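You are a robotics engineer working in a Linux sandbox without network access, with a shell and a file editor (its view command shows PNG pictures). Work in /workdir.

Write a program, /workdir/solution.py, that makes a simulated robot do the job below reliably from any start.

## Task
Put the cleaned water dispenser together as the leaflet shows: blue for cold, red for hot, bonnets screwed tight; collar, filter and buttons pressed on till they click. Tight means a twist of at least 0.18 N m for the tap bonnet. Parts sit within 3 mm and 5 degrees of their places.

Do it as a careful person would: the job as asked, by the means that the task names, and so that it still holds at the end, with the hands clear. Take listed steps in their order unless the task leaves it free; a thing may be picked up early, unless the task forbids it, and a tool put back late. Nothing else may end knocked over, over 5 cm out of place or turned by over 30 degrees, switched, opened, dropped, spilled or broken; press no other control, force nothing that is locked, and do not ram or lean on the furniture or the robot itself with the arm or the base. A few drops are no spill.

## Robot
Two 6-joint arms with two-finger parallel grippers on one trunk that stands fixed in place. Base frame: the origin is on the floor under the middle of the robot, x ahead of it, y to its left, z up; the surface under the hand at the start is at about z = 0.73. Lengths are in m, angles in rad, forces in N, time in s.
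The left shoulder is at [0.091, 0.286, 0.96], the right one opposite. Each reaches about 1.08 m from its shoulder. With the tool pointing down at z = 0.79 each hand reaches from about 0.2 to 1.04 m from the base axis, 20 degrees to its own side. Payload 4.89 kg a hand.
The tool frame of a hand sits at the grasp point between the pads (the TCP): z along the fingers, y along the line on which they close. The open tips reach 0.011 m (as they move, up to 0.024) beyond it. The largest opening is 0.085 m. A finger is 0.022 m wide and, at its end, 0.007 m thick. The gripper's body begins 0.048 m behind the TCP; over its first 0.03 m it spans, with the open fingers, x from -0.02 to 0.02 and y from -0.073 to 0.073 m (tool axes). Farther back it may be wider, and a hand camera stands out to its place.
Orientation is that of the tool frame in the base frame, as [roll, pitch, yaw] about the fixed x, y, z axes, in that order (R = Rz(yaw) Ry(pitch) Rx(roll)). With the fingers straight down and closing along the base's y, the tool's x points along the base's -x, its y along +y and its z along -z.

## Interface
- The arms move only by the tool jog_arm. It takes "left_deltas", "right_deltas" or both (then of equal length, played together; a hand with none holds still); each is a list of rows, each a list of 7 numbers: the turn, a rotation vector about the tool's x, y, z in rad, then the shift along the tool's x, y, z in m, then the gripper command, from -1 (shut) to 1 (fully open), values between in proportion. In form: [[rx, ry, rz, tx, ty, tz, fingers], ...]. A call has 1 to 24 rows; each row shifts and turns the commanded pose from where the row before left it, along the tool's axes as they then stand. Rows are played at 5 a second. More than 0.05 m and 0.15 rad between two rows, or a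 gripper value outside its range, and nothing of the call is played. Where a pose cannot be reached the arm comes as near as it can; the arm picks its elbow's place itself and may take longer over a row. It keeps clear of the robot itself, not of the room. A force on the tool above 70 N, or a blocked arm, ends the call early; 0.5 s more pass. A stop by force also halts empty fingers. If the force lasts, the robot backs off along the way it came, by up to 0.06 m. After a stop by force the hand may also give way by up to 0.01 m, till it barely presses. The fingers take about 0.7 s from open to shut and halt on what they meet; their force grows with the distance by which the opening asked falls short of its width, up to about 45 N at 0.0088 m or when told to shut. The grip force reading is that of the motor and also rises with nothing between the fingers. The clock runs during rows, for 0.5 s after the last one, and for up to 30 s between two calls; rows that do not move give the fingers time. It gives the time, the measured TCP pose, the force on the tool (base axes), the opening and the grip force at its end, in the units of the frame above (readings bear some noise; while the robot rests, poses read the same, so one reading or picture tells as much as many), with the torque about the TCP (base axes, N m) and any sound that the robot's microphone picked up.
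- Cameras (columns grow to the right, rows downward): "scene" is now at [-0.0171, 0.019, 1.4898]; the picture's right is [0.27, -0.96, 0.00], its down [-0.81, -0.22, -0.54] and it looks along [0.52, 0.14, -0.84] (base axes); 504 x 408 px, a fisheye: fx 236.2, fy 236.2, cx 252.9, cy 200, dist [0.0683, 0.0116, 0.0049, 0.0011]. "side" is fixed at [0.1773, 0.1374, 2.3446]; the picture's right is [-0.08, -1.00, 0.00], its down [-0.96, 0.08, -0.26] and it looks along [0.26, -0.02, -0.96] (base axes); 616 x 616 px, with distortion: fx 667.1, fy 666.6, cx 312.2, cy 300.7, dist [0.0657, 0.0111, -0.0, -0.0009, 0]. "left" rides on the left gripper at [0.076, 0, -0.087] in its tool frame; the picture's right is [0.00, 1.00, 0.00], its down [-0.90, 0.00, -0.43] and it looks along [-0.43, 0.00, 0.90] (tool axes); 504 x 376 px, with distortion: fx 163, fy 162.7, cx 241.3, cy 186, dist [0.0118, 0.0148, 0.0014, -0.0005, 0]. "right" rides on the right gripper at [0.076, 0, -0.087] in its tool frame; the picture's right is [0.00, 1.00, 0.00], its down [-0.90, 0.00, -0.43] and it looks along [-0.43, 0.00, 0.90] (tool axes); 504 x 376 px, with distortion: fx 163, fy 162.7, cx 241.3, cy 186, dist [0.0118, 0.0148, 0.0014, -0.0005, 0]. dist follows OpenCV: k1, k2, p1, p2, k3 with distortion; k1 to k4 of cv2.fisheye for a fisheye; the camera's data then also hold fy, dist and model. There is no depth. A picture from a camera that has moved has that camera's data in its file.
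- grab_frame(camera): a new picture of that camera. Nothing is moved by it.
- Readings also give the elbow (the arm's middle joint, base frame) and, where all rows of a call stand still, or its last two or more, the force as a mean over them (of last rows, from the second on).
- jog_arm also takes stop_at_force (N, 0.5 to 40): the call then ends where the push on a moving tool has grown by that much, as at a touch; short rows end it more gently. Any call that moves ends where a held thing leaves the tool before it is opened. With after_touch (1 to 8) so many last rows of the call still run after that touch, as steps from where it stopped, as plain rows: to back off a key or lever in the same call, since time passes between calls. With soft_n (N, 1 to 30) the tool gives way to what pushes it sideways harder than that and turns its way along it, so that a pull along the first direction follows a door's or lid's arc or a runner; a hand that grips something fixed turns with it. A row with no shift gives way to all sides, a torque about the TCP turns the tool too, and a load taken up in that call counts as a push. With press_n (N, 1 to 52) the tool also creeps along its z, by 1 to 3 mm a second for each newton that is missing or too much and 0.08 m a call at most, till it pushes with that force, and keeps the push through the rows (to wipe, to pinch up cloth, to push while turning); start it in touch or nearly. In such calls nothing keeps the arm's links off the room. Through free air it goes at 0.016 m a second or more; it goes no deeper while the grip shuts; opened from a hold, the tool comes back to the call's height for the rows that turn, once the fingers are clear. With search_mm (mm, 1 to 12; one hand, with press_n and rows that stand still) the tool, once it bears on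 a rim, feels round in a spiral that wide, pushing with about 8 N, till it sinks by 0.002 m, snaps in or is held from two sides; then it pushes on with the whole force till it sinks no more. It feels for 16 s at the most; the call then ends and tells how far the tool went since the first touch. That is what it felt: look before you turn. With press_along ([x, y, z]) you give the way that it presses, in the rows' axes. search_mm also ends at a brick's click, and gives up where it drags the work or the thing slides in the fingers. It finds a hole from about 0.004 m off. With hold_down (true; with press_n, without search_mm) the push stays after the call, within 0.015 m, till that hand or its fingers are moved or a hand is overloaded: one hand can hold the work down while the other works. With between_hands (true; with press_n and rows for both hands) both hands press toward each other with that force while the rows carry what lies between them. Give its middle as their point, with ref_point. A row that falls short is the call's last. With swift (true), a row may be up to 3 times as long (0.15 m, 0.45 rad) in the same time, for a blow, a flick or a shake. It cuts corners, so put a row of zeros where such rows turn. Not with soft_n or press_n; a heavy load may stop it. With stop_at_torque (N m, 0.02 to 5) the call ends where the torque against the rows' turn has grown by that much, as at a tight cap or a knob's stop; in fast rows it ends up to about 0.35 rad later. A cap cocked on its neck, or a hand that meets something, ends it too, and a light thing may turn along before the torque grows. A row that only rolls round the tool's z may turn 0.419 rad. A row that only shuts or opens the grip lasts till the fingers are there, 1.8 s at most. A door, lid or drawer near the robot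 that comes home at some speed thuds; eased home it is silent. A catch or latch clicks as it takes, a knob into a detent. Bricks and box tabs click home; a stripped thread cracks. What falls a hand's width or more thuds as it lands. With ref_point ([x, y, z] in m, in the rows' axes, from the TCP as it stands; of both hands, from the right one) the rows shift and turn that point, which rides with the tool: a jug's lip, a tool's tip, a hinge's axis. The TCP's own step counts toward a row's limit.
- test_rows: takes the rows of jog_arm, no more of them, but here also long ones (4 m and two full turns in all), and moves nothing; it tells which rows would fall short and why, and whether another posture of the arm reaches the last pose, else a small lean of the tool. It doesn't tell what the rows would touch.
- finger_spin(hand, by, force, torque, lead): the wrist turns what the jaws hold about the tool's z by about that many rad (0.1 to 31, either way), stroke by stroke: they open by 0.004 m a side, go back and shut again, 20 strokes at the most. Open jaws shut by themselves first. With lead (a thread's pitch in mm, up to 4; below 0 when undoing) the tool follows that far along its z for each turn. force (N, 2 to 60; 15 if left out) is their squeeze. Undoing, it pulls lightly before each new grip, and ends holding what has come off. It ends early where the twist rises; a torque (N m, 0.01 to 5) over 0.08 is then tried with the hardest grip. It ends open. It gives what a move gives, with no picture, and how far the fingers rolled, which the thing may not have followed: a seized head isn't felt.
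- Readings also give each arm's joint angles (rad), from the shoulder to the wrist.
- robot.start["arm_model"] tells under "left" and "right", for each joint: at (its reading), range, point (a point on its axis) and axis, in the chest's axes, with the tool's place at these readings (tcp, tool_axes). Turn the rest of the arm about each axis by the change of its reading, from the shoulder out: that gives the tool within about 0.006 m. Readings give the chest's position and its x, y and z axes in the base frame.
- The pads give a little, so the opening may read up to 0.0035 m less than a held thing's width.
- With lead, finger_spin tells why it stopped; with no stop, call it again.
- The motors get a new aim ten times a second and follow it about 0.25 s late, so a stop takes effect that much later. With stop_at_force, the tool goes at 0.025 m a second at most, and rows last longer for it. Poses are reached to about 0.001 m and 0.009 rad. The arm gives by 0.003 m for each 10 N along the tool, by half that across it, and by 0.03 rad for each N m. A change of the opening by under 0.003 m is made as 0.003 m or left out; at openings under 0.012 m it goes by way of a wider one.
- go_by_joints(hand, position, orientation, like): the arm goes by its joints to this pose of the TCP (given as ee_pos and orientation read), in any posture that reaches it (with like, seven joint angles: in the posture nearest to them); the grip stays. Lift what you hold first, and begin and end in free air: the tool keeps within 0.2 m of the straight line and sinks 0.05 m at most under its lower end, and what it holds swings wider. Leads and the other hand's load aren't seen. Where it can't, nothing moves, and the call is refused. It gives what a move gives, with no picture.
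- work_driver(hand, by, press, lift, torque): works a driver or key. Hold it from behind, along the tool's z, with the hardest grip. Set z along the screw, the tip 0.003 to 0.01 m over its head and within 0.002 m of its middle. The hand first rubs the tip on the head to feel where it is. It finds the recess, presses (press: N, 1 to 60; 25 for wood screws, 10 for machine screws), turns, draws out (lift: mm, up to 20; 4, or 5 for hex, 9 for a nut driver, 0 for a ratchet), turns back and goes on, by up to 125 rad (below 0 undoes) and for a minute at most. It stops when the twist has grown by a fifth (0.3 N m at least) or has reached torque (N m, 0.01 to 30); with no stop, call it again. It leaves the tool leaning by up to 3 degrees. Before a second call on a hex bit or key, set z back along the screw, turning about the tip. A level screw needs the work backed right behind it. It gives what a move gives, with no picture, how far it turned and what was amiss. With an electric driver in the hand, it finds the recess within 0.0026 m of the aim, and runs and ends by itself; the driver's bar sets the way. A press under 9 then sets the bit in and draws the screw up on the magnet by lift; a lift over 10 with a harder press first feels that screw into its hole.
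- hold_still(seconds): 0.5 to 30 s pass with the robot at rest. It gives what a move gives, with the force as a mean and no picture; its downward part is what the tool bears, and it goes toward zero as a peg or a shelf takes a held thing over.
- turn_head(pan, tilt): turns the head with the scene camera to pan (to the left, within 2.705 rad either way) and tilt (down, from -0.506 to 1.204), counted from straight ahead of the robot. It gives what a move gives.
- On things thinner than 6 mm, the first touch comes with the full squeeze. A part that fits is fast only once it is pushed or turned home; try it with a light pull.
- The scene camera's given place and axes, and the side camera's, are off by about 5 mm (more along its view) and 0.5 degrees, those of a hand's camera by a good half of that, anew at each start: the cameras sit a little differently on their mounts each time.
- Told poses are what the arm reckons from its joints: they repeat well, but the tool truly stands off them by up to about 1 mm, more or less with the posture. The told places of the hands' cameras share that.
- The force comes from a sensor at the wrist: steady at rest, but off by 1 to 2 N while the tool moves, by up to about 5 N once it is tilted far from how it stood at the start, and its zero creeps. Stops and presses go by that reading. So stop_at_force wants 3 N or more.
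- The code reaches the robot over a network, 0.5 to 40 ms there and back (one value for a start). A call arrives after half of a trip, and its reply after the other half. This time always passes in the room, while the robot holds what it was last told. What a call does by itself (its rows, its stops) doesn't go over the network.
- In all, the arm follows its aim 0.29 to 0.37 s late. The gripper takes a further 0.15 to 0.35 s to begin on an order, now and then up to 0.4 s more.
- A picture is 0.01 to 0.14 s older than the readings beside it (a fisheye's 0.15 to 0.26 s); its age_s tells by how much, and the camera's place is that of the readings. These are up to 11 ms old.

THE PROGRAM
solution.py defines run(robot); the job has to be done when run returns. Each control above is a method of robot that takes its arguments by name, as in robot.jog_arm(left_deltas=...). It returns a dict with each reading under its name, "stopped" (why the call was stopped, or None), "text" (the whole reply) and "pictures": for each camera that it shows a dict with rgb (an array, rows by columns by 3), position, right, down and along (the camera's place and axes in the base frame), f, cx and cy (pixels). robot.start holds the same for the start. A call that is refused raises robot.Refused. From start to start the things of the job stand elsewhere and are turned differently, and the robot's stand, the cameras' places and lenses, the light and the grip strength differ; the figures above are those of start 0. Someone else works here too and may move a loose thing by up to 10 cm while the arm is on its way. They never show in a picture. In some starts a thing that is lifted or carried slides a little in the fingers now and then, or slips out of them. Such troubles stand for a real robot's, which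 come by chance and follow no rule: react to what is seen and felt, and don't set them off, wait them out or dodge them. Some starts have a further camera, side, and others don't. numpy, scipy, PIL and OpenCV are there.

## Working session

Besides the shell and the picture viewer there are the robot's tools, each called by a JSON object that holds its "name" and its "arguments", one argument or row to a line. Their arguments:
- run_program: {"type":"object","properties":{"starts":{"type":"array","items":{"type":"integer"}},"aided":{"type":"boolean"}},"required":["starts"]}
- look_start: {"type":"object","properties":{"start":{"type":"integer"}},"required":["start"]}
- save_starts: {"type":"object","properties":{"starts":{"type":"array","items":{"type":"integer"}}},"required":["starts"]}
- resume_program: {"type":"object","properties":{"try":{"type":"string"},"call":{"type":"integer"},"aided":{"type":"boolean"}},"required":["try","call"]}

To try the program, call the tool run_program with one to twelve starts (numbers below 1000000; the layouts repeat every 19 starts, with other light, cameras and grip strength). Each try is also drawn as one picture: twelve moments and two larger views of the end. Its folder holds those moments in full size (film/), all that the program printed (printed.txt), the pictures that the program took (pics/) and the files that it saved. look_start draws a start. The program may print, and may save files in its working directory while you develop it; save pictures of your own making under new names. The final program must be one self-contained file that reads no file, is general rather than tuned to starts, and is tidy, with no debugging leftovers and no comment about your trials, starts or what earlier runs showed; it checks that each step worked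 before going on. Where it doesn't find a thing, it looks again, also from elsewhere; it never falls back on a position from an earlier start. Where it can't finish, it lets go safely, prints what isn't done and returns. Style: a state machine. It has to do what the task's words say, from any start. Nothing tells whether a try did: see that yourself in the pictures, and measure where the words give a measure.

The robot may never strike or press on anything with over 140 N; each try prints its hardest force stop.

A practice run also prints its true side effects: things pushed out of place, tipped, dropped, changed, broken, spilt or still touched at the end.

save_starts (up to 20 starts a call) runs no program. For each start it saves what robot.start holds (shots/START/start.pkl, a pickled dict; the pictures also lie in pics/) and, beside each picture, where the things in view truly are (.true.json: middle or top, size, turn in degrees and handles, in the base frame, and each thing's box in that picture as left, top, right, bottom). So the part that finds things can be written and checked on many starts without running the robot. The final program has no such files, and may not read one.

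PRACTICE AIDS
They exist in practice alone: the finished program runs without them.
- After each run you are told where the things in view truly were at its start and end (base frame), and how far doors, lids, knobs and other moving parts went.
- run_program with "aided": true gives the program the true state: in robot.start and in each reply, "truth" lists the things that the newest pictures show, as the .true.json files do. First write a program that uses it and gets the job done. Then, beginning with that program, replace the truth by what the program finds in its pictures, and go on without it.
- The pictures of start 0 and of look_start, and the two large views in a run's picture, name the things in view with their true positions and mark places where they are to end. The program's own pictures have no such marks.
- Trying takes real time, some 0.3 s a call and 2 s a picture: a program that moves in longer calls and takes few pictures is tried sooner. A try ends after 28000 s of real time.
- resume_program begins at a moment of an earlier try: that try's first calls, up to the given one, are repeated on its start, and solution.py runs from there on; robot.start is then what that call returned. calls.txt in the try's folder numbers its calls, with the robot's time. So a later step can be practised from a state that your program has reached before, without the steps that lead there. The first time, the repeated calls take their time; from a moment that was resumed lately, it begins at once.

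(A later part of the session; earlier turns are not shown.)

View /workdir/tmp/a.png

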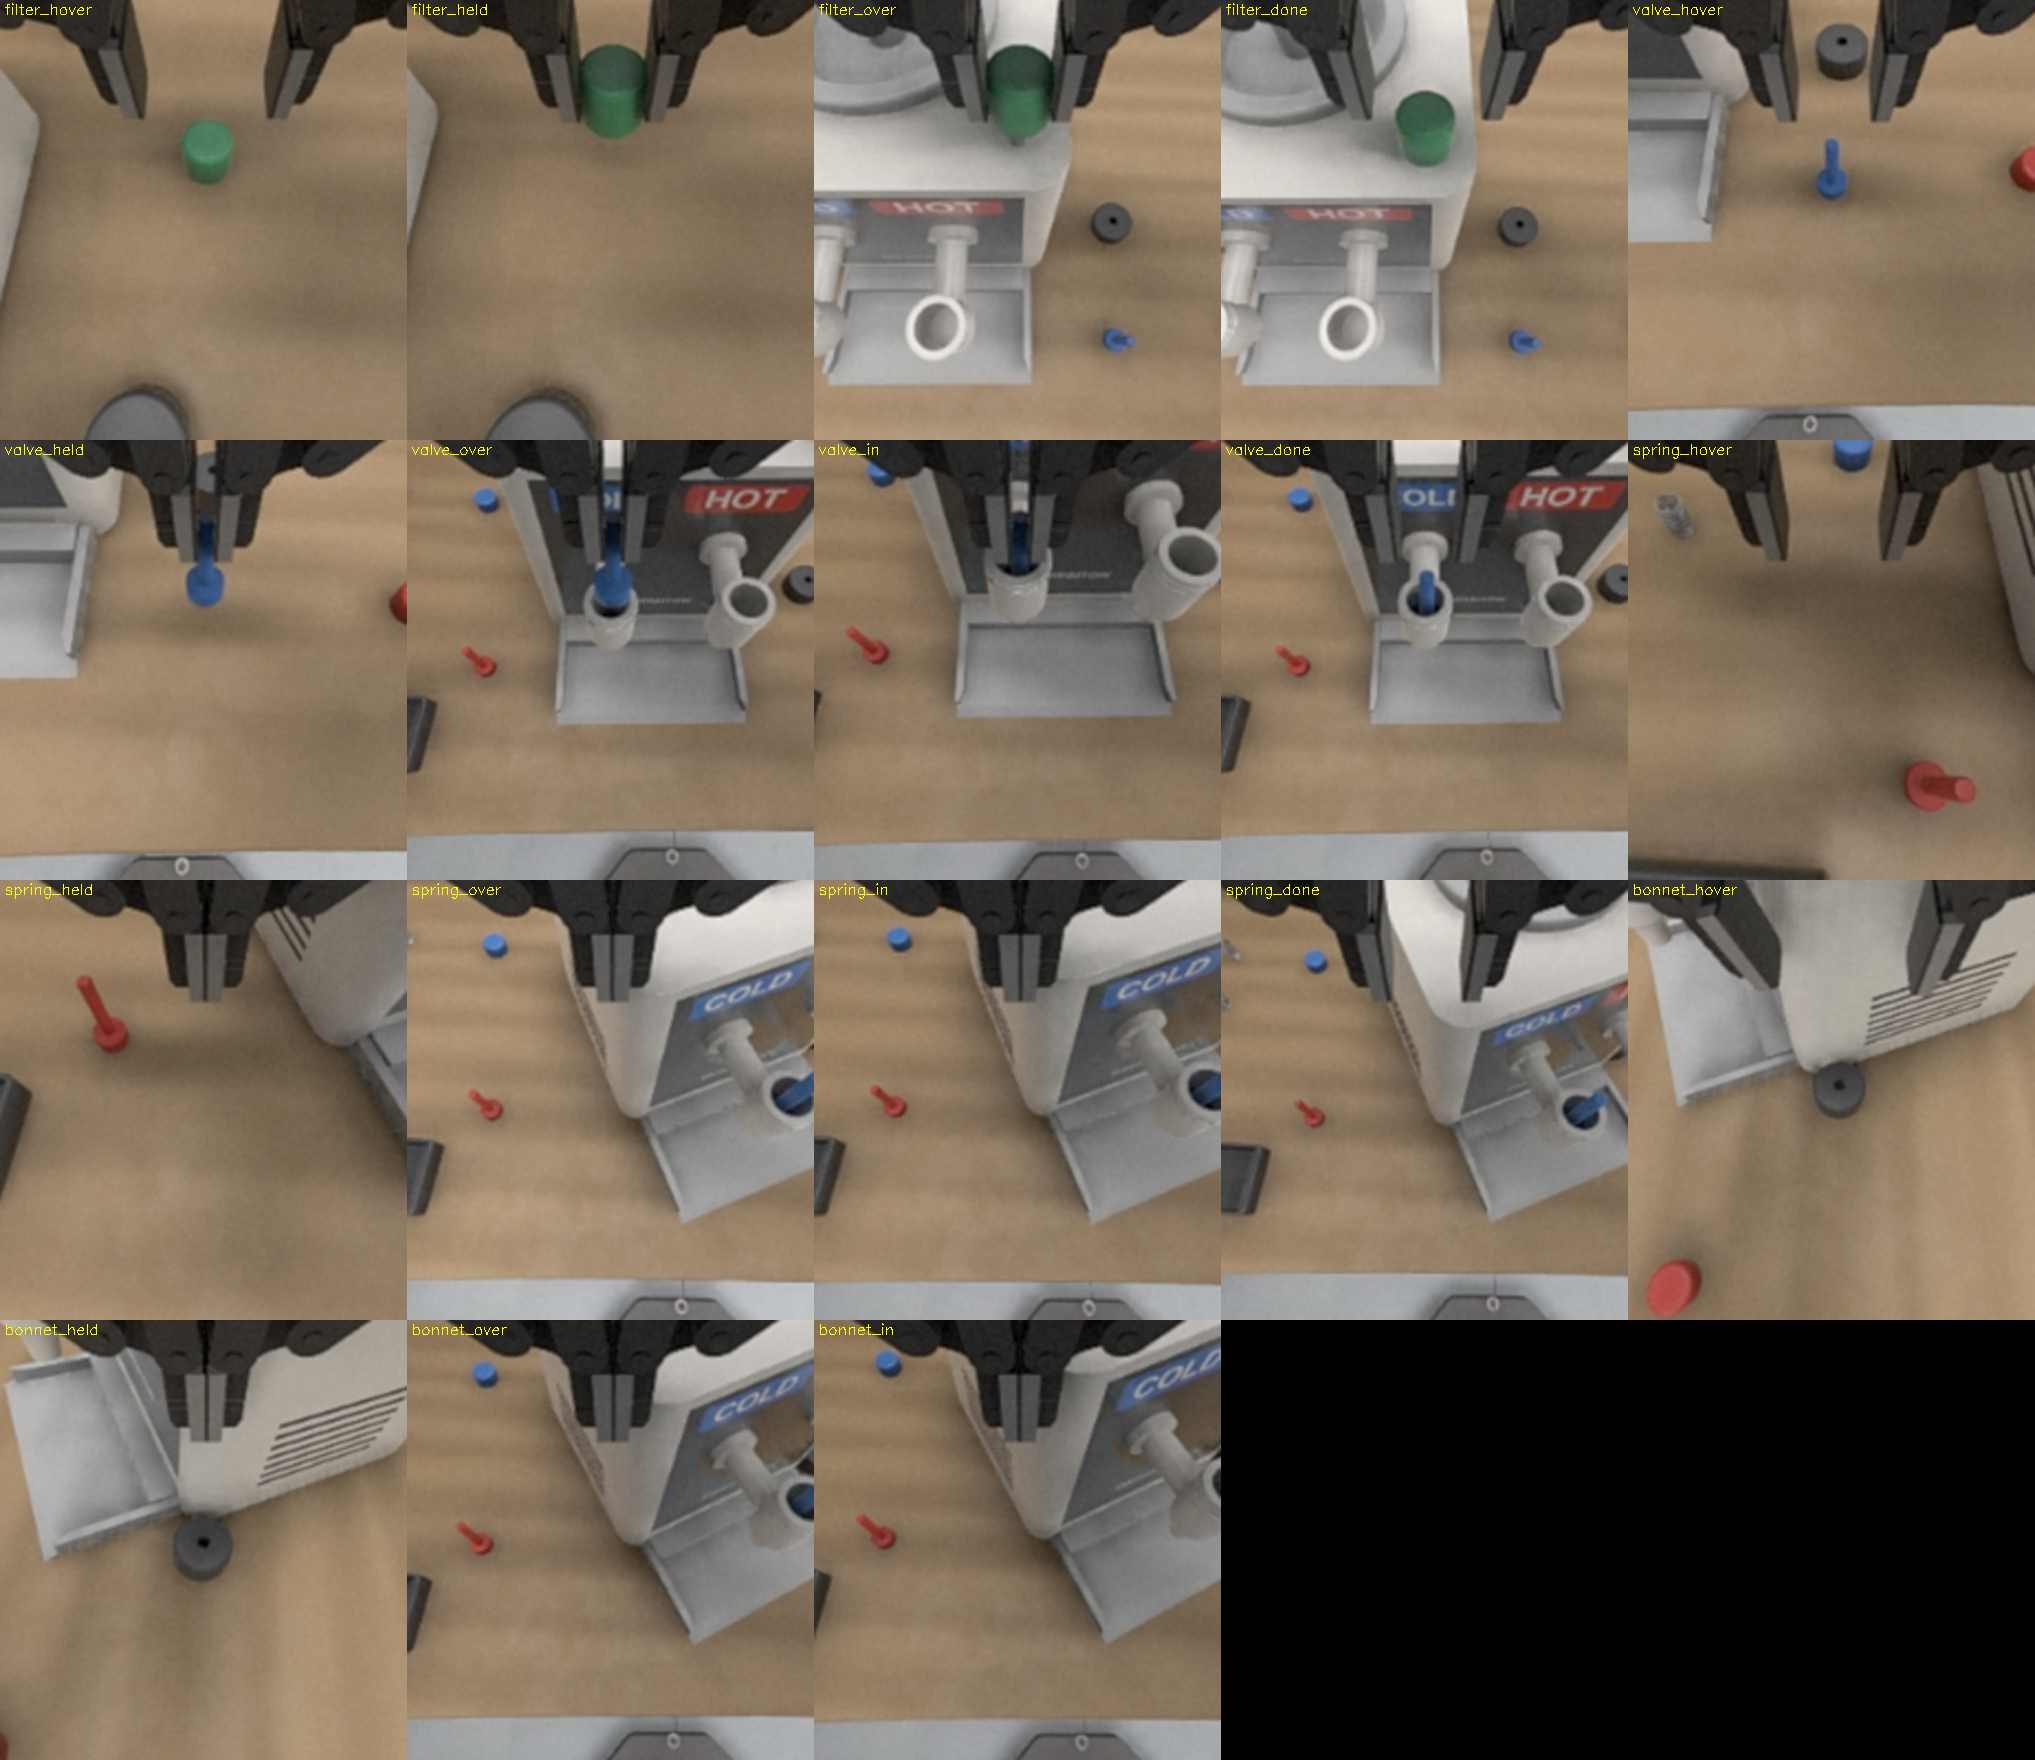

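```bash
cd /workdir; ls; ls dev runs; cat dev/x_lib.py; echo ------; cat solution.py | tail -120
```

```text
dev
pics
runs
shots
solution.py
start0
tmp
dev:
ba0.py
m1.py
m2.py
mont.py
vis0.py
x_lib.py

runs:
002_start1
003_start0
004_start0
006_start0
007_start0
008_start0
import numpy as np, cv2, pickle
from scipy.spatial.transform import Rotation as Rot
np.set_printoptions(precision=4, suppress=True, linewidth=160)
DOWN = np.diag([-1., 1., -1.])
def Rz(a): return Rot.from_rotvec([0,0,a]).as_matrix()
def Ry(a): return Rot.from_rotvec([0,a,0]).as_matrix()
def Rx(a): return Rot.from_rotvec([a,0,0]).as_matrix()
CAM=np.array([0.076,0,-0.087])
class X:
    def __init__(s, robot):
        s.r=robot; s.last=robot.start; s.grip={'left':1.,'right':1.}; s.n=0; s.cmd={h:s.pose(h) for h in ('left','right')}
    def pose(s,h):
        return np.array(s.last[h+'_ee_pos']), Rot.from_euler('xyz',s.last[h+'_orientation']).as_matrix()
    def rows(s,h,p,R,step=0.04,turn=0.12,g=None):
        p0,R0=s.cmd[h]; g=s.grip[h] if g is None else g
        rv=Rot.from_matrix(R0.T@R).as_rotvec(); d=np.array(p)-p0
        n=int(max(1,np.ceil(np.linalg.norm(d)/step),np.ceil(np.linalg.norm(rv)/turn)))
        out=[];Rc=R0
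        for i in range(n):
            out.append([*(rv/n),*(Rc.T@d/n),g]); Rc=Rc@Rot.from_rotvec(rv/n).as_matrix()
        return [[float(v) for v in r] for r in out]
    def jog(s,h,rows,**k):
        for i in range(0,len(rows),24):
            s.last=s.r.jog_arm(**{h+'_deltas':rows[i:i+24]},**k)
            p,R=s.cmd[h]
            for r in rows[i:i+24]:
                p=p+R@r[3:6]; R=R@Rot.from_rotvec(r[:3]).as_matrix()
            s.cmd[h]=(p,R); s.extra()
            if s.last['stopped'] or 'press_n' in k: s.cmd[h]=s.pose(h)
            if s.last['stopped']: print('STOP',s.last['stopped']); break
        return s.last
    def move(s,h,p,R=None,**k):
        if R is None: R=s.cmd[h][1]
        kk={a:k.pop(a) for a in ('step','turn','g') if a in k}
        s.jog(h,s.rows(h,p,R,**kk),**k)
        p1,R1=s.pose(h)
        print('move',h,np.array(p),'err mm',(p1-p)*1e3,'rot',Rot.from_matrix(R.T@R1).as_rotvec(),'F',s.last[h+'_force'],'t',s.last['time'],'pics',list(s.last.get('pictures',{})))
    def fingers(s,h,g):
        s.grip[h]=g; s.jog(h,[[0,0,0,0,0,0,g]]*2); print('grip',s.last[h+'_gripper_width'],s.last[h+'_gripper_force'])
    def snap(s,c,name):
        r=s.r.grab_frame(camera=c); p=r['pictures'][c]
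        pickle.dump({'pic':p,'read':{k:v for k,v in s.last.items() if k!='pictures'}},open(f'{name}.pkl','wb'))
        cv2.imwrite(f'{name}.png',p['rgb'][...,::-1]); return p
    def extra(s):
        for l in s.last['text'].split('\n'):
            if not l.startswith(('time','left_','right_','chest','head','left joints','right joints')): print('   TEXT',l)
    def st(s,h,tag=''):
        l=s.last; print('  ',tag,'t',l['time'],'p',np.array(l[h+'_ee_pos'])*1e3,'F',l[h+'_force'],'T',l[h+'_wrist_torque'],'w',l[h+'_gripper_width'],l[h+'_gripper_force'])
    def truth(s,name):
        for t in s.r.grab_frame(camera='side').get('truth',[]):
            if name in t['name']: print('   TRUTH',t)
def G(w): return float(np.clip(w/0.085*2-1,-1,1))

def sync(x,h):
    x.jog(h,[[0,0,0,0,0,-0.02,x.grip[h]]]*2); x.cmd[h]=x.pose(h)
def exact(x,h,p,R):
    x.move(h,p,R)
    for i in range(3):
        x.last=x.r.hold_still(seconds=0.5); e=np.array(p)-x.pose(h)[0]
        if np.hypot(*e[:2])<0.00035: break
        q=x.cmd[h][0]+e; x.move(h,q+[0.003,0.003,0.003],R); x.move(h,q,R)
    print('   exact',e*1e3)
def pick(x,h,p,w,name,R=DOWN,hz=1.02):
    x.move(h,[p[0],p[1],hz],R); x.fingers(h,G(w+0.02)); x.move(h,[p[0],p[1],p[2]+0.05],R); x.snap(h,name+'_hover')
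    exact(x,h,p,R); x.snap(h,name+'_at'); x.fingers(h,-1); x.move(h,[p[0],p[1],p[2]+0.04],R); x.snap(h,name+'_held'); x.move(h,[p[0],p[1],hz],R)
def down(x,h,d,f=4,step=0.004):
    n=int(np.ceil(d/step)); x.jog(h,[[0,0,0,0,0,d/n,x.grip[h]]]*n,stop_at_force=f); x.st(h,'down')
------
import numpy as np, cv2, pickle
from scipy.spatial.transform import Rotation as Rot
np.set_printoptions(precision=4, suppress=True, linewidth=160)
DOWN = np.diag([-1., 1., -1.])
def Rz(a): return Rot.from_rotvec([0,0,a]).as_matrix()
def Ry(a): return Rot.from_rotvec([0,a,0]).as_matrix()
def Rx(a): return Rot.from_rotvec([a,0,0]).as_matrix()
CAM=np.array([0.076,0,-0.087])
class X:
    def __init__(s, robot):
        s.r=robot; s.last=robot.start; s.grip={'left':1.,'right':1.}; s.n=0; s.cmd={h:s.pose(h) for h in ('left','right')}
    def pose(s,h):
        return np.array(s.last[h+'_ee_pos']), Rot.from_euler('xyz',s.last[h+'_orientation']).as_matrix()
    def rows(s,h,p,R,step=0.04,turn=0.12,g=None):
        p0,R0=s.cmd[h]; g=s.grip[h] if g is None else g
        rv=Rot.from_matrix(R0.T@R).as_rotvec(); d=np.array(p)-p0
        n=int(max(1,np.ceil(np.linalg.norm(d)/step),np.ceil(np.linalg.norm(rv)/turn)))
        out=[];Rc=R0
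        for i in range(n):
            out.append([*(rv/n),*(Rc.T@d/n),g]); Rc=Rc@Rot.from_rotvec(rv/n).as_matrix()
        return [[float(v) for v in r] for r in out]
    def jog(s,h,rows,**k):
        for i in range(0,len(rows),24):
            s.last=s.r.jog_arm(**{h+'_deltas':rows[i:i+24]},**k)
            p,R=s.cmd[h]
            for r in rows[i:i+24]:
                p=p+R@r[3:6]; R=R@Rot.from_rotvec(r[:3]).as_matrix()
            s.cmd[h]=(p,R); s.extra()
            if s.last['stopped'] or 'press_n' in k: s.cmd[h]=s.pose(h)
            if s.last['stopped']: print('STOP',s.last['stopped']); break
        return s.last
    def move(s,h,p,R=None,**k):
        if R is None: R=s.cmd[h][1]
        kk={a:k.pop(a) for a in ('step','turn','g') if a in k}
        s.jog(h,s.rows(h,p,R,**kk),**k)
        p1,R1=s.pose(h)
        print('move',h,np.array(p),'err mm',(p1-p)*1e3,'rot',Rot.from_matrix(R.T@R1).as_rotvec(),'F',s.last[h+'_force'],'t',s.last['time'],'pics',list(s.last.get('pictures',{})))
    def fingers(s,h,g):
        s.grip[h]=g; s.jog(h,[[0,0,0,0,0,0,g]]*2); print('grip',s.last[h+'_gripper_width'],s.last[h+'_gripper_force'])
    def snap(s,c,name):
        r=s.r.grab_frame(camera=c); p=r['pictures'][c]
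        pickle.dump({'pic':p,'read':{k:v for k,v in s.last.items() if k!='pictures'}},open(f'{name}.pkl','wb'))
        cv2.imwrite(f'{name}.png',p['rgb'][...,::-1]); return p
    def extra(s):
        for l in s.last['text'].split('\n'):
            if not l.startswith(('time','left_','right_','chest','head','left joints','right joints')): print('   TEXT',l)
    def st(s,h,tag=''):
        l=s.last; print('  ',tag,'t',l['time'],'p',np.array(l[h+'_ee_pos'])*1e3,'F',l[h+'_force'],'T',l[h+'_wrist_torque'],'w',l[h+'_gripper_width'],l[h+'_gripper_force'])
    def truth(s,name):
        for t in s.r.grab_frame(camera='side').get('truth',[]):
            if name in t['name']: print('   TRUTH',t)
def G(w): return float(np.clip(w/0.085*2-1,-1,1))

def sync(x,h):
    x.jog(h,[[0,0,0,0,0,-0.02,x.grip[h]]]*2); x.cmd[h]=x.pose(h)
def exact(x,h,p,R):
    x.move(h,p,R)
    for i in range(3):
        x.last=x.r.hold_still(seconds=0.5); e=np.array(p)-x.pose(h)[0]
        if np.hypot(*e[:2])<0.00035: break
        q=x.cmd[h][0]+e; x.move(h,q+[0.003,0.003,0.003],R); x.move(h,q,R)
    print('   exact',e*1e3)
def pick(x,h,p,w,name,R=DOWN,hz=1.02):
    x.move(h,[p[0],p[1],hz],R); x.fingers(h,G(w+0.02)); x.move(h,[p[0],p[1],p[2]+0.05],R); x.snap(h,name+'_hover')
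    exact(x,h,p,R); x.snap(h,name+'_at'); x.fingers(h,-1); x.move(h,[p[0],p[1],p[2]+0.04],R); x.snap(h,name+'_held'); x.move(h,[p[0],p[1],hz],R)
def down(x,h,d,f=4,step=0.004):
    n=int(np.ceil(d/step)); x.jog(h,[[0,0,0,0,0,d/n,x.grip[h]]]*n,stop_at_force=f); x.st(h,'down')
def run(robot):
    x=X(robot); h='right'; x.grip[h]=G(0.035)
    pick(x,h,[0.6765,-0.083,0.761],0.024,'filter',hz=1.03)
    x.move(h,[0.5456,0.0277,1.03]); exact(x,h,[0.5456,0.0277,0.985],DOWN); x.snap(h,'filter_over'); x.truth('filter')
    down(x,h,0.03); x.truth('filter')
    for f in (10,20,30):
        x.jog(h,[[0,0,0,0,0,0,-1]]*5,press_n=f); x.st(h,f); x.truth('filter')
    x.fingers(h,G(0.04)); x.st(h); sync(x,h); x.snap(h,'filter_done')
    x.move(h,[0.5456,0.0277,1.03],DOWN)
    T=[0.4707,0.1347]
    pick(x,h,[0.4625,-0.051,0.797],0.007,'valve')
    x.move(h,[*T,1.02]); exact(x,h,[*T,0.970],DOWN); x.snap(h,'valve_over'); x.truth('valve')
    down(x,h,0.048); x.truth('valve');x.snap(h,'valve_in')
    x.fingers(h,G(0.02)); x.st(h); sync(x,h); x.truth('valve'); x.snap(h,'valve_done')
    x.move(h,[*T,1.03],DOWN)
    x.move('left',[0.35,0.6,1.15],DOWN)
    pick(x,h,[0.6155,0.375,0.767],0.014,'spring',hz=1.03)
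    x.move(h,[*T,1.03]); exact(x,h,[*T,0.970],DOWN); x.snap(h,'spring_over'); x.truth('spring')
    down(x,h,0.052); x.truth('spring');x.snap(h,'spring_in')
    x.fingers(h,G(0.025)); x.st(h); sync(x,h); x.truth('spring'); x.truth('valve'); x.snap(h,'spring_done')
    x.move(h,[*T,1.03],DOWN)
    pick(x,h,[0.5615,-0.059,0.757],0.036,'bonnet',R=Rz(np.pi/2)@DOWN,hz=1.03)
    x.move(h,[*T,1.03],DOWN); exact(x,h,[*T,0.960],DOWN); x.snap(h,'bonnet_over'); x.truth('bonnet')
    down(x,h,0.052); x.truth('bonnet');x.snap(h,'bonnet_in')
```

```bash
cd /workdir; cat dev/mont.py; echo -----; cat dev/vis0.py; echo -----; cat dev/ba0.py; ls shots/0 shots/0/pics; cat shots/0/pics/000_scene.true.json | head -150
```

```text
import cv2,numpy as np,sys,os
def mont(fs,out,cols=3,scale=1.0,rot=False,crop=None,gamma=1.0):
    ims=[]
    for f in fs:
        im=cv2.imread(f) if isinstance(f,str) else f
        if crop: im=im[crop[1]:crop[3],crop[0]:crop[2]]
        if rot: im=cv2.rotate(im,cv2.ROTATE_180)
        if gamma!=1: im=(255*(im/255.)**gamma).astype(np.uint8)
        im=cv2.resize(im,None,fx=scale,fy=scale,interpolation=cv2.INTER_CUBIC)
        if isinstance(f,str): cv2.putText(im,os.path.basename(f)[:-4],(4,14),0,0.5,(0,255,255),1)
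        ims.append(im)
    H=max(i.shape[0] for i in ims);W=max(i.shape[1] for i in ims)
    ims=[cv2.copyMakeBorder(i,0,H-i.shape[0],0,W-i.shape[1],0) for i in ims]
    while len(ims)%cols: ims.append(np.zeros_like(ims[0]))
    cv2.imwrite(out,np.vstack([np.hstack(ims[r:r+cols]) for r in range(0,len(ims),cols)]))
-----
import numpy as np, cv2, pickle
from scipy.spatial.transform import Rotation as Rot
from scipy.optimize import least_squares
from scipy.ndimage import map_coordinates
from mont import mont
np.set_printoptions(precision=4, suppress=True, linewidth=180)
class V:
    def __init__(s,f):
        q=pickle.load(open(f,'rb')); p=q['pic']; s.read=q['read']; s.rgb=p['rgb']; s.p=p
        s.R0=Rot.from_matrix(np.array([p['right'],p['down'],p['along']]).T).as_matrix(); s.t0=np.array(p['position']); s.set(np.zeros(6))
        s.img=s.rgb.astype(np.float32)
    def set(s,m):
        s.R=s.R0@Rot.from_rotvec(m[3:]).as_matrix(); s.t=s.t0+s.R0@m[:3]
    def proj(s,P):
        c=(np.asarray(P)-s.t)@s.R; x=c[...,0]/c[...,2]; y=c[...,1]/c[...,2]; k1,k2,p1,p2,k3=s.p['dist']
        r=x*x+y*y; g=1+r*(k1+r*(k2+r*k3))
        return np.stack([s.p['f']*(x*g+2*p1*x*y+p2*(r+2*x*x))+s.p['cx'], s.p['fy']*(y*g+p1*(r+2*y*y)+2*p2*x*y)+s.p['cy']],-1)
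    def ray(s,uv):
        K=np.array([[s.p['f'],0,s.p['cx']],[0,s.p['fy'],s.p['cy']],[0,0,1]])
        n=cv2.undistortPoints(np.array(uv,float).reshape(-1,1,2),K,s.p['dist']).reshape(-1,2)
        return np.c_[n,np.ones(len(n))]@s.R.T
    def plane(s,o,a,b,ra,rb,res=0.0005,grid=0.01):
        A=np.arange(ra[0],ra[1],res);B=np.arange(rb[0],rb[1],res)
        P=np.array(o)+A[None,:,None]*np.array(a)+B[:,None,None]*np.array(b)
        uv=s.proj(P).astype(np.float32); im=cv2.remap(s.rgb[...,::-1].copy(),uv[...,0],uv[...,1],cv2.INTER_CUBIC)
        if grid:
            ov=im.copy()
            for k in range(int(np.ceil(ra[0]/grid)),int(ra[1]/grid)+1):
                x=int(round((k*grid-ra[0])/res)); cv2.line(ov,(x,0),(x,im.shape[0]),(0,255,255) if k%5==0 else (0,160,0),1)
                if k%2==0: cv2.putText(im,str(int(round(k*grid*1000))),(x+1,10),0,0.35,(255,0,255),1)
            for k in range(int(np.ceil(rb[0]/grid)),int(rb[1]/grid)+1):
                y=int(round((k*grid-rb[0])/res)); cv2.line(ov,(0,y),(im.shape[1],y),(0,255,255) if k%5==0 else (0,160,0),1)
                if k%2==0: cv2.putText(im,str(int(round(k*grid*1000))),(1,y-1),0,0.35,(255,0,255),1)
            im=cv2.addWeighted(im,0.75,ov,0.25,0)
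        return im
-----
from vis0 import *
d='../runs/006_start0/'
views=[V(d+f'cal_{k}.png'.replace('png','pkl')) for k in range(18)]
# dispenser frame: x = front, origin on table under body middle
names='dx dy yaw zt L W tx tr tapx tapy tapz tapri tapro'.split()
g0=dict(dx=0.61,dy=0.1,yaw=0,zt=0.93,L=0.1,W=0.095,tx=-0.01,tr=0.052,tapx=0.15,tapy=0.038,tapz=0.865,tapri=0.010,tapro=0.014)
def circ(c,r,n,out=1):
    a=np.arange(n)*2*np.pi/n; N=np.c_[np.cos(a),np.sin(a),0*a]; return c+r*N,N*out
def model(g):
    P=[];N=[];K=[]
    s=np.linspace(-0.07,0.07,15)
    for k,(n,t,e) in enumerate([((1,0),(0,1),g['L']),((-1,0),(0,1),g['L']),((0,1),(1,0),g['W']),((0,-1),(1,0),g['W'])]):
        n=np.array([*n,0.]);t=np.array([*t,0.])
        P.append(n*e+s[:,None]*t+[0,0,g['zt']]);N.append(np.tile(n,(len(s),1)));K+=[0]*len(s)
    p,n=circ(np.array([g['tx'],0,g['zt']]),g['tr'],40,-1);P.append(p);N.append(n);K+=[1]*40
    for sg in (1,-1):
        p,n=circ(np.array([g['tapx'],sg*g['tapy'],g['tapz']]),g['tapri'],20,-1);P.append(p);N.append(n);K+=[2]*20
        p,n=circ(np.array([g['tapx'],sg*g['tapy'],g['tapz']]),g['tapro'],20,1);P.append(p);N.append(n);K+=[3]*20
    R=Rot.from_rotvec([0,0,np.pi+g['yaw']]).as_matrix()
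    return np.vstack(P)@R.T+[g['dx'],g['dy'],0],np.vstack(N)@R.T,np.array(K)
def search(v,P,N,rng):
    uv=v.proj(P); T=np.cross(N,[0,0,1.]); t=v.proj(P+1e-4*T)-uv; t/=np.linalg.norm(t,axis=1)[:,None]; n=np.c_[t[:,1],-t[:,0]]
    n*=np.sign(((v.proj(P+1e-4*N)-uv)*n).sum(1))[:,None]
    s=np.arange(-rng-1,rng+1.01,0.25); Q=uv[:,None]+s[None,:,None]*n[:,None]
    I=cv2.remap(v.img[...,2].copy(),Q[...,0].astype('f'),Q[...,1].astype('f'),cv2.INTER_CUBIC)
    G=I[:,:-4]-I[:,4:]; ss=s[2:-2]
    k=G[:,1:-1].argmax(1)+1; i=np.arange(len(k))
    a,b,c=G[i,k-1],G[i,k],G[i,k+1]; off=ss[k]+0.25*np.clip(0.5*(a-c)/np.minimum(a-2*b+c,-1e-6),-1,1)
    ok=(b>10)&(uv[:,0]>5)&(uv[:,0]<498)&(uv[:,1]>5)&(uv[:,1]<370)&(I[:,0]>70)&(I[:,-1]>28)&(k>1)&(k<G.shape[1]-2)
    return uv+off[:,None]*n,n,ok
if __name__=='__main__':
    x=np.r_[np.zeros(6),[g0[k] for k in names]]
    import sys
    for it,rng in enumerate([12,10,8,6,4,4,3,2,2,1.5,1.5]):
        g=dict(zip(names,x[6:])); P,N,K=model(g); obs=[]
        for v in views:
            v.set(x[:6]); o=search(v,P,N,rng if rng<5 else rng); 
            if it<4: o=(o[0],o[1],o[2]&(K<2))
            obs.append(o)
        def res(x):
            P,N,K=model(dict(zip(names,x[6:]))); r=[]
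            for v,(q,n,ok) in zip(views,obs):
                v.set(x[:6]); r.append(((v.proj(P)-q)*n).sum(1)[ok])
            return np.concatenate(r+[x[:6]/0.01,(x[6:]-[g0[k] for k in names])/0.05])
        r=least_squares(res,x,loss='cauchy',f_scale=max(0.3,rng/6),x_scale=1e-3); x=r.x
        print(rng,len(r.fun),np.median(abs(r.fun)),x[:6]*1e3,{k:round(v*1e3,1) for k,v in zip(names,x[6:].tolist())})
    ims=[]
    P,N,K=model(dict(zip(names,x[6:])))
    for v,(q,n,ok) in zip(views,obs):
        v.set(x[:6]); e=((v.proj(P)-q)*n).sum(1); print([round(float(np.median(abs(e[ok&(K==k)]))),2) if (ok&(K==k)).any() else None for k in range(4)],end=' ')
        im=cv2.resize(v.rgb[...,::-1],None,fx=2,fy=2,interpolation=cv2.INTER_CUBIC)
        for u,o in zip(v.proj(P),ok): cv2.circle(im,tuple(np.round(u*2+0.5).astype(int)),1,(0,255,0) if o else (0,0,255),-1)
        ims.append(im[50:600,200:800])
    mont([ims[k] for k in (0,1,3,5,8,12,14,15,17)],'../tmp/a.png',3)
    np.save('../tmp/ba0.npy',x)
shots/0:
pics
start.pkl

shots/0/pics:
000_left.json
000_left.png
000_left.true.json
000_right.json
000_right.png
000_right.true.json
000_scene.json
000_scene.png
000_scene.true.json
000_side.json
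000_side.png
000_side.true.json
{"time_s": 0.0, "things": [{"name": "tank baffle", "centre": [0.589, 0.503, 0.756], "size": [0.1, 0.1, 0.052], "yaw": -92.0, "tilt": 0, "foot_top_z": [0.73, 0.782], "box": [174, 145, 197, 163]}, {"name": "tap valve", "centre": [0.462, -0.051, 0.759], "size": [0.018, 0.018, 0.058], "yaw": -124.0, "tilt": 0, "foot_top_z": [0.73, 0.788]}, {"name": "tap spring", "centre": [0.688, 0.382, 0.742], "size": [0.014, 0.014, 0.024], "yaw": 71.0, "tilt": 0, "foot_top_z": [0.73, 0.754]}, {"name": "tap valve", "centre": [0.48, 0.249, 0.759], "size": [0.018, 0.018, 0.058], "yaw": 142.0, "tilt": 0, "foot_top_z": [0.73, 0.788]}, {"name": "tap spring", "centre": [0.615, 0.375, 0.742], "size": [0.014, 0.014, 0.024], "yaw": 70.0, "tilt": 0, "foot_top_z": [0.73, 0.754]}, {"name": "drip pan", "centre": [0.427, 0.364, 0.742], "size": [0.15, 0.058, 0.024], "yaw": -94.0, "tilt": 0, "foot_top_z": [0.73, 0.754], "box": [179, 181, 221, 205]}, {"name": "drip grille", "centre": [0.54, -0.372, 0.741], "size": [0.141, 0.05, 0.023], "yaw": 39.0, "tilt": 0, "foot_top_z": [0.73, 0.753], "box": [373, 197, 403, 231]}, {"name": "bottle collar", "centre": [0.637, -0.22, 0.758], "size": [0.124, 0.124, 0.056], "yaw": -178.0, "tilt": 0, "foot_top_z": [0.73, 0.786], "box": [340, 170, 369, 195]}, {"name": "air filter", "centre": [0.676, -0.083, 0.743], "size": [0.024, 0.024, 0.026], "yaw": -122.0, "tilt": 0, "foot_top_z": [0.73, 0.756], "box": [319, 165, 326, 173]}, {"name": "tap bonnet", "centre": [0.784, -0.002, 0.74], "size": [0.036, 0.036, 0.02], "yaw": 23.0, "tilt": 0, "foot_top_z": [0.73, 0.75]}, {"name": "tap button", "centre": [0.673, 0.274, 0.738], "size": [0.025, 0.024, 0.016], "yaw": 87.0, "tilt": 0, "foot_top_z": [0.73, 0.746]}, {"name": "tap bonnet", "centre": [0.561, -0.059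, 0.74], "size": [0.036, 0.036, 0.02], "yaw": -161.0, "tilt": 0, "foot_top_z": [0.73, 0.75], "box": [309, 185, 319, 195]}, {"name": "tap button", "centre": [0.47, -0.174, 0.738], "size": [0.025, 0.024, 0.016], "yaw": -146.0, "tilt": 0, "foot_top_z": [0.73, 0.746], "box": [337, 213, 343, 220]}, {"name": "desk water dispenser", "centre": [0.57, 0.1, 0.837], "size": [0.19, 0.28, 0.215], "yaw": -90.0, "tilt": 0, "foot_top_z": [0.73, 0.945], "box": [244, 115, 312, 214]}, {"name": "leaflet", "centre": [0.902, 0.471, 0.863], "size": [0.42, 0.193, 0.265], "yaw": -94.0, "tilt": 0, "foot_top_z": [0.73, 0.995], "box": [174, 64, 262, 138]}]}
```

View /workdir/start0/pics/000_side.png

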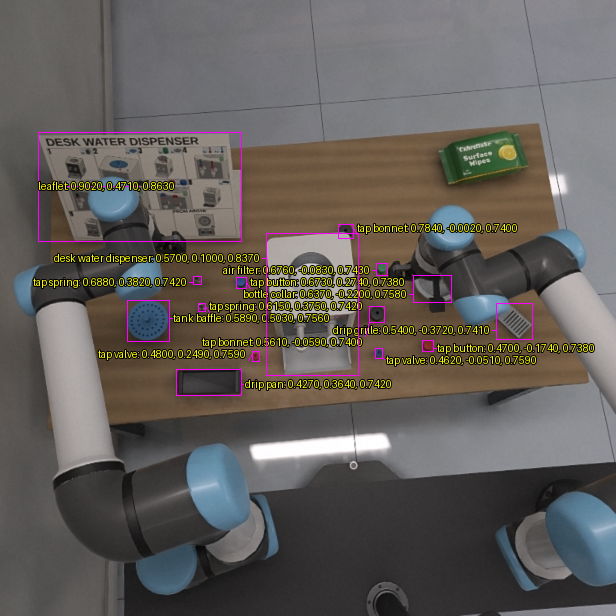

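View /workdir/start0/pics/000_scene.png

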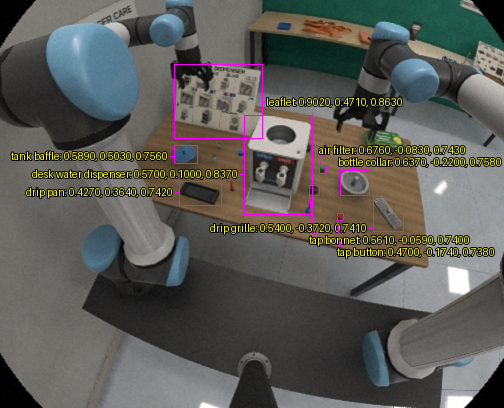

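```bash
cd /workdir; cat runs/008_start0/calls.txt | sed -n 80,175p | cut -c1-150; grep -n "heard\|TRUTH" runs/008_start0/printed.txt | cut -c1-250 | head -40
```

```text
80 105.2 s grab_frame
81 106.9 s jog_arm
82 106.9 s grab_frame
83 109.3 s jog_arm
84 110.8 s jog_arm
85 110.8 s grab_frame
86 110.8 s grab_frame
87 112.7 s jog_arm
88 114.4 s jog_arm
89 116.3 s jog_arm
90 116.3 s grab_frame
91 117.5 s jog_arm
92 118.5 s hold_still
93 119.4 s jog_arm
94 120.3 s jog_arm
95 121.3 s hold_still
96 122.2 s jog_arm
97 123.1 s jog_arm
98 124.1 s hold_still
99 124.1 s grab_frame
100 125.9 s jog_arm
101 126.8 s jog_arm
102 126.8 s grab_frame
103 128.7 s jog_arm
104 130.4 s jog_arm
105 131.5 s jog_arm
106 132.5 s hold_still
107 133.4 s jog_arm
108 134.3 s jog_arm
109 135.3 s hold_still
110 135.4 s grab_frame
111 135.4 s grab_frame
112 137.0 s jog_arm
113 137.0 s grab_frame
114 138.7 s jog_arm
115 138.7 s grab_frame
116 140.5 s jog_arm
117 140.5 s grab_frame
118 142.2 s jog_arm
119 142.2 s grab_frame
120 144.6 s jog_arm
121 145.7 s jog_arm
122 145.7 s grab_frame
123 146.6 s jog_arm
124 147.9 s jog_arm
125 149.4 s jog_arm
126 151.1 s jog_arm
127 151.1 s grab_frame
128 152.3 s jog_arm
129 153.3 s hold_still
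130 154.2 s jog_arm
131 155.1 s jog_arm
132 156.1 s hold_still
133 157.0 s jog_arm
134 157.9 s jog_arm
135 158.9 s hold_still
136 159.8 s jog_arm
137 160.7 s jog_arm
138 160.7 s grab_frame
139 162.4 s jog_arm
140 163.6 s jog_arm
141 163.6 s grab_frame
142 165.3 s jog_arm
143 167.0 s jog_arm
144 168.1 s jog_arm
145 169.1 s hold_still
146 170.0 s jog_arm
147 170.9 s jog_arm
148 171.9 s hold_still
149 172.8 s jog_arm
150 173.7 s jog_arm
151 174.8 s hold_still
152 175.7 s jog_arm
153 176.6 s jog_arm
154 176.6 s grab_frame
155 176.6 s grab_frame
156 179.7 s jog_arm
157 179.7 s grab_frame
158 179.8 s grab_frame
159 181.3 s jog_arm
160 182.4 s jog_arm
161 182.4 s grab_frame
162 182.4 s grab_frame
163 183.6 s jog_arm
164 185.5 s jog_arm
165 187.5 s jog_arm
166 189.0 s jog_arm
167 190.9 s jog_arm
168 190.9 s grab_frame
169 192.0 s jog_arm
170 193.0 s hold_still
171 194.7 s jog_arm
172 196.0 s jog_arm
173 197.0 s hold_still
174 198.4 s jog_arm
175 199.3 s jog_arm
18:   TRUTH {'name': 'air filter', 'centre': [0.545, 0.027, 0.967], 'size': [0.024, 0.024, 0.026], 'yaw': -122.0, 'tilt': 0, 'foot_top_z': [0.954, 0.98]}
22:   TRUTH {'name': 'air filter', 'centre': [0.545, 0.027, 0.956], 'size': [0.024, 0.024, 0.026], 'yaw': -122.0, 'tilt': 0, 'foot_top_z': [0.943, 0.969]}
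24:   TRUTH {'name': 'air filter', 'centre': [0.545, 0.028, 0.949], 'size': [0.024, 0.024, 0.026], 'yaw': -122.0, 'tilt': 0, 'foot_top_z': [0.936, 0.962]}
26:   TRUTH {'name': 'air filter', 'centre': [0.545, 0.028, 0.949], 'size': [0.024, 0.024, 0.026], 'yaw': -122.0, 'tilt': 0, 'foot_top_z': [0.936, 0.962]}
28:   TRUTH {'name': 'air filter', 'centre': [0.545, 0.028, 0.949], 'size': [0.024, 0.024, 0.026], 'yaw': -122.0, 'tilt': 0, 'foot_top_z': [0.936, 0.962]}
55:   TRUTH {'name': 'tap valve', 'centre': [0.47, 0.134, 0.933], 'size': [0.018, 0.018, 0.058], 'yaw': -124.0, 'tilt': 0, 'foot_top_z': [0.904, 0.962]}
56:   TRUTH {'name': 'tap valve', 'centre': [0.48, 0.249, 0.759], 'size': [0.018, 0.018, 0.058], 'yaw': 142.0, 'tilt': 0, 'foot_top_z': [0.73, 0.788]}
60:   TRUTH {'name': 'tap valve', 'centre': [0.47, 0.134, 0.891], 'size': [0.018, 0.018, 0.058], 'yaw': -124.0, 'tilt': 0, 'foot_top_z': [0.862, 0.92]}
61:   TRUTH {'name': 'tap valve', 'centre': [0.48, 0.249, 0.759], 'size': [0.018, 0.018, 0.058], 'yaw': 142.0, 'tilt': 0, 'foot_top_z': [0.73, 0.788]}
64:   TRUTH {'name': 'tap valve', 'centre': [0.47, 0.134, 0.891], 'size': [0.018, 0.018, 0.058], 'yaw': -124.0, 'tilt': 0, 'foot_top_z': [0.862, 0.92]}
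65:   TRUTH {'name': 'tap valve', 'centre': [0.48, 0.249, 0.759], 'size': [0.018, 0.018, 0.058], 'yaw': 142.0, 'tilt': 0, 'foot_top_z': [0.73, 0.788]}
140:   TRUTH {'name': 'tap spring', 'centre': [0.688, 0.382, 0.742], 'size': [0.014, 0.014, 0.024], 'yaw': 71.0, 'tilt': 0, 'foot_top_z': [0.73, 0.754]}
141:   TRUTH {'name': 'tap spring', 'centre': [0.615, 0.375, 0.742], 'size': [0.014, 0.014, 0.024], 'yaw': 70.0, 'tilt': 0, 'foot_top_z': [0.73, 0.754]}
147:   TRUTH {'name': 'tap spring', 'centre': [0.688, 0.382, 0.742], 'size': [0.014, 0.014, 0.024], 'yaw': 71.0, 'tilt': 0, 'foot_top_z': [0.73, 0.754]}
148:   TRUTH {'name': 'tap spring', 'centre': [0.615, 0.375, 0.742], 'size': [0.014, 0.014, 0.024], 'yaw': 70.0, 'tilt': 0, 'foot_top_z': [0.73, 0.754]}
155:   TRUTH {'name': 'tap spring', 'centre': [0.688, 0.382, 0.742], 'size': [0.014, 0.014, 0.024], 'yaw': 71.0, 'tilt': 0, 'foot_top_z': [0.73, 0.754]}
156:   TRUTH {'name': 'tap spring', 'centre': [0.615, 0.375, 0.742], 'size': [0.014, 0.014, 0.024], 'yaw': 70.0, 'tilt': 0, 'foot_top_z': [0.73, 0.754]}
157:   TRUTH {'name': 'tap valve', 'centre': [0.442, 0.053, 0.891], 'size': [0.018, 0.018, 0.058], 'yaw': -95.0, 'tilt': 0, 'foot_top_z': [0.862, 0.92]}
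158:   TRUTH {'name': 'tap valve', 'centre': [0.48, 0.249, 0.759], 'size': [0.018, 0.018, 0.058], 'yaw': 142.0, 'tilt': 0, 'foot_top_z': [0.73, 0.788]}
193:   TEXT heard: snap
246:   TRUTH {'name': 'tap bonnet', 'centre': [0.784, -0.002, 0.74], 'size': [0.036, 0.036, 0.02], 'yaw': 23.0, 'tilt': 0, 'foot_top_z': [0.73, 0.75]}
247:   TRUTH {'name': 'tap bonnet', 'centre': [0.567, -0.068, 0.74], 'size': [0.036, 0.036, 0.02], 'yaw': -172.0, 'tilt': 0, 'foot_top_z': [0.73, 0.75]}
253:   TRUTH {'name': 'tap bonnet', 'centre': [0.784, -0.002, 0.74], 'size': [0.036, 0.036, 0.02], 'yaw': 23.0, 'tilt': 0, 'foot_top_z': [0.73, 0.75]}
254:   TRUTH {'name': 'tap bonnet', 'centre': [0.567, -0.068, 0.74], 'size': [0.036, 0.036, 0.02], 'yaw': -172.0, 'tilt': 0, 'foot_top_z': [0.73, 0.75]}
```

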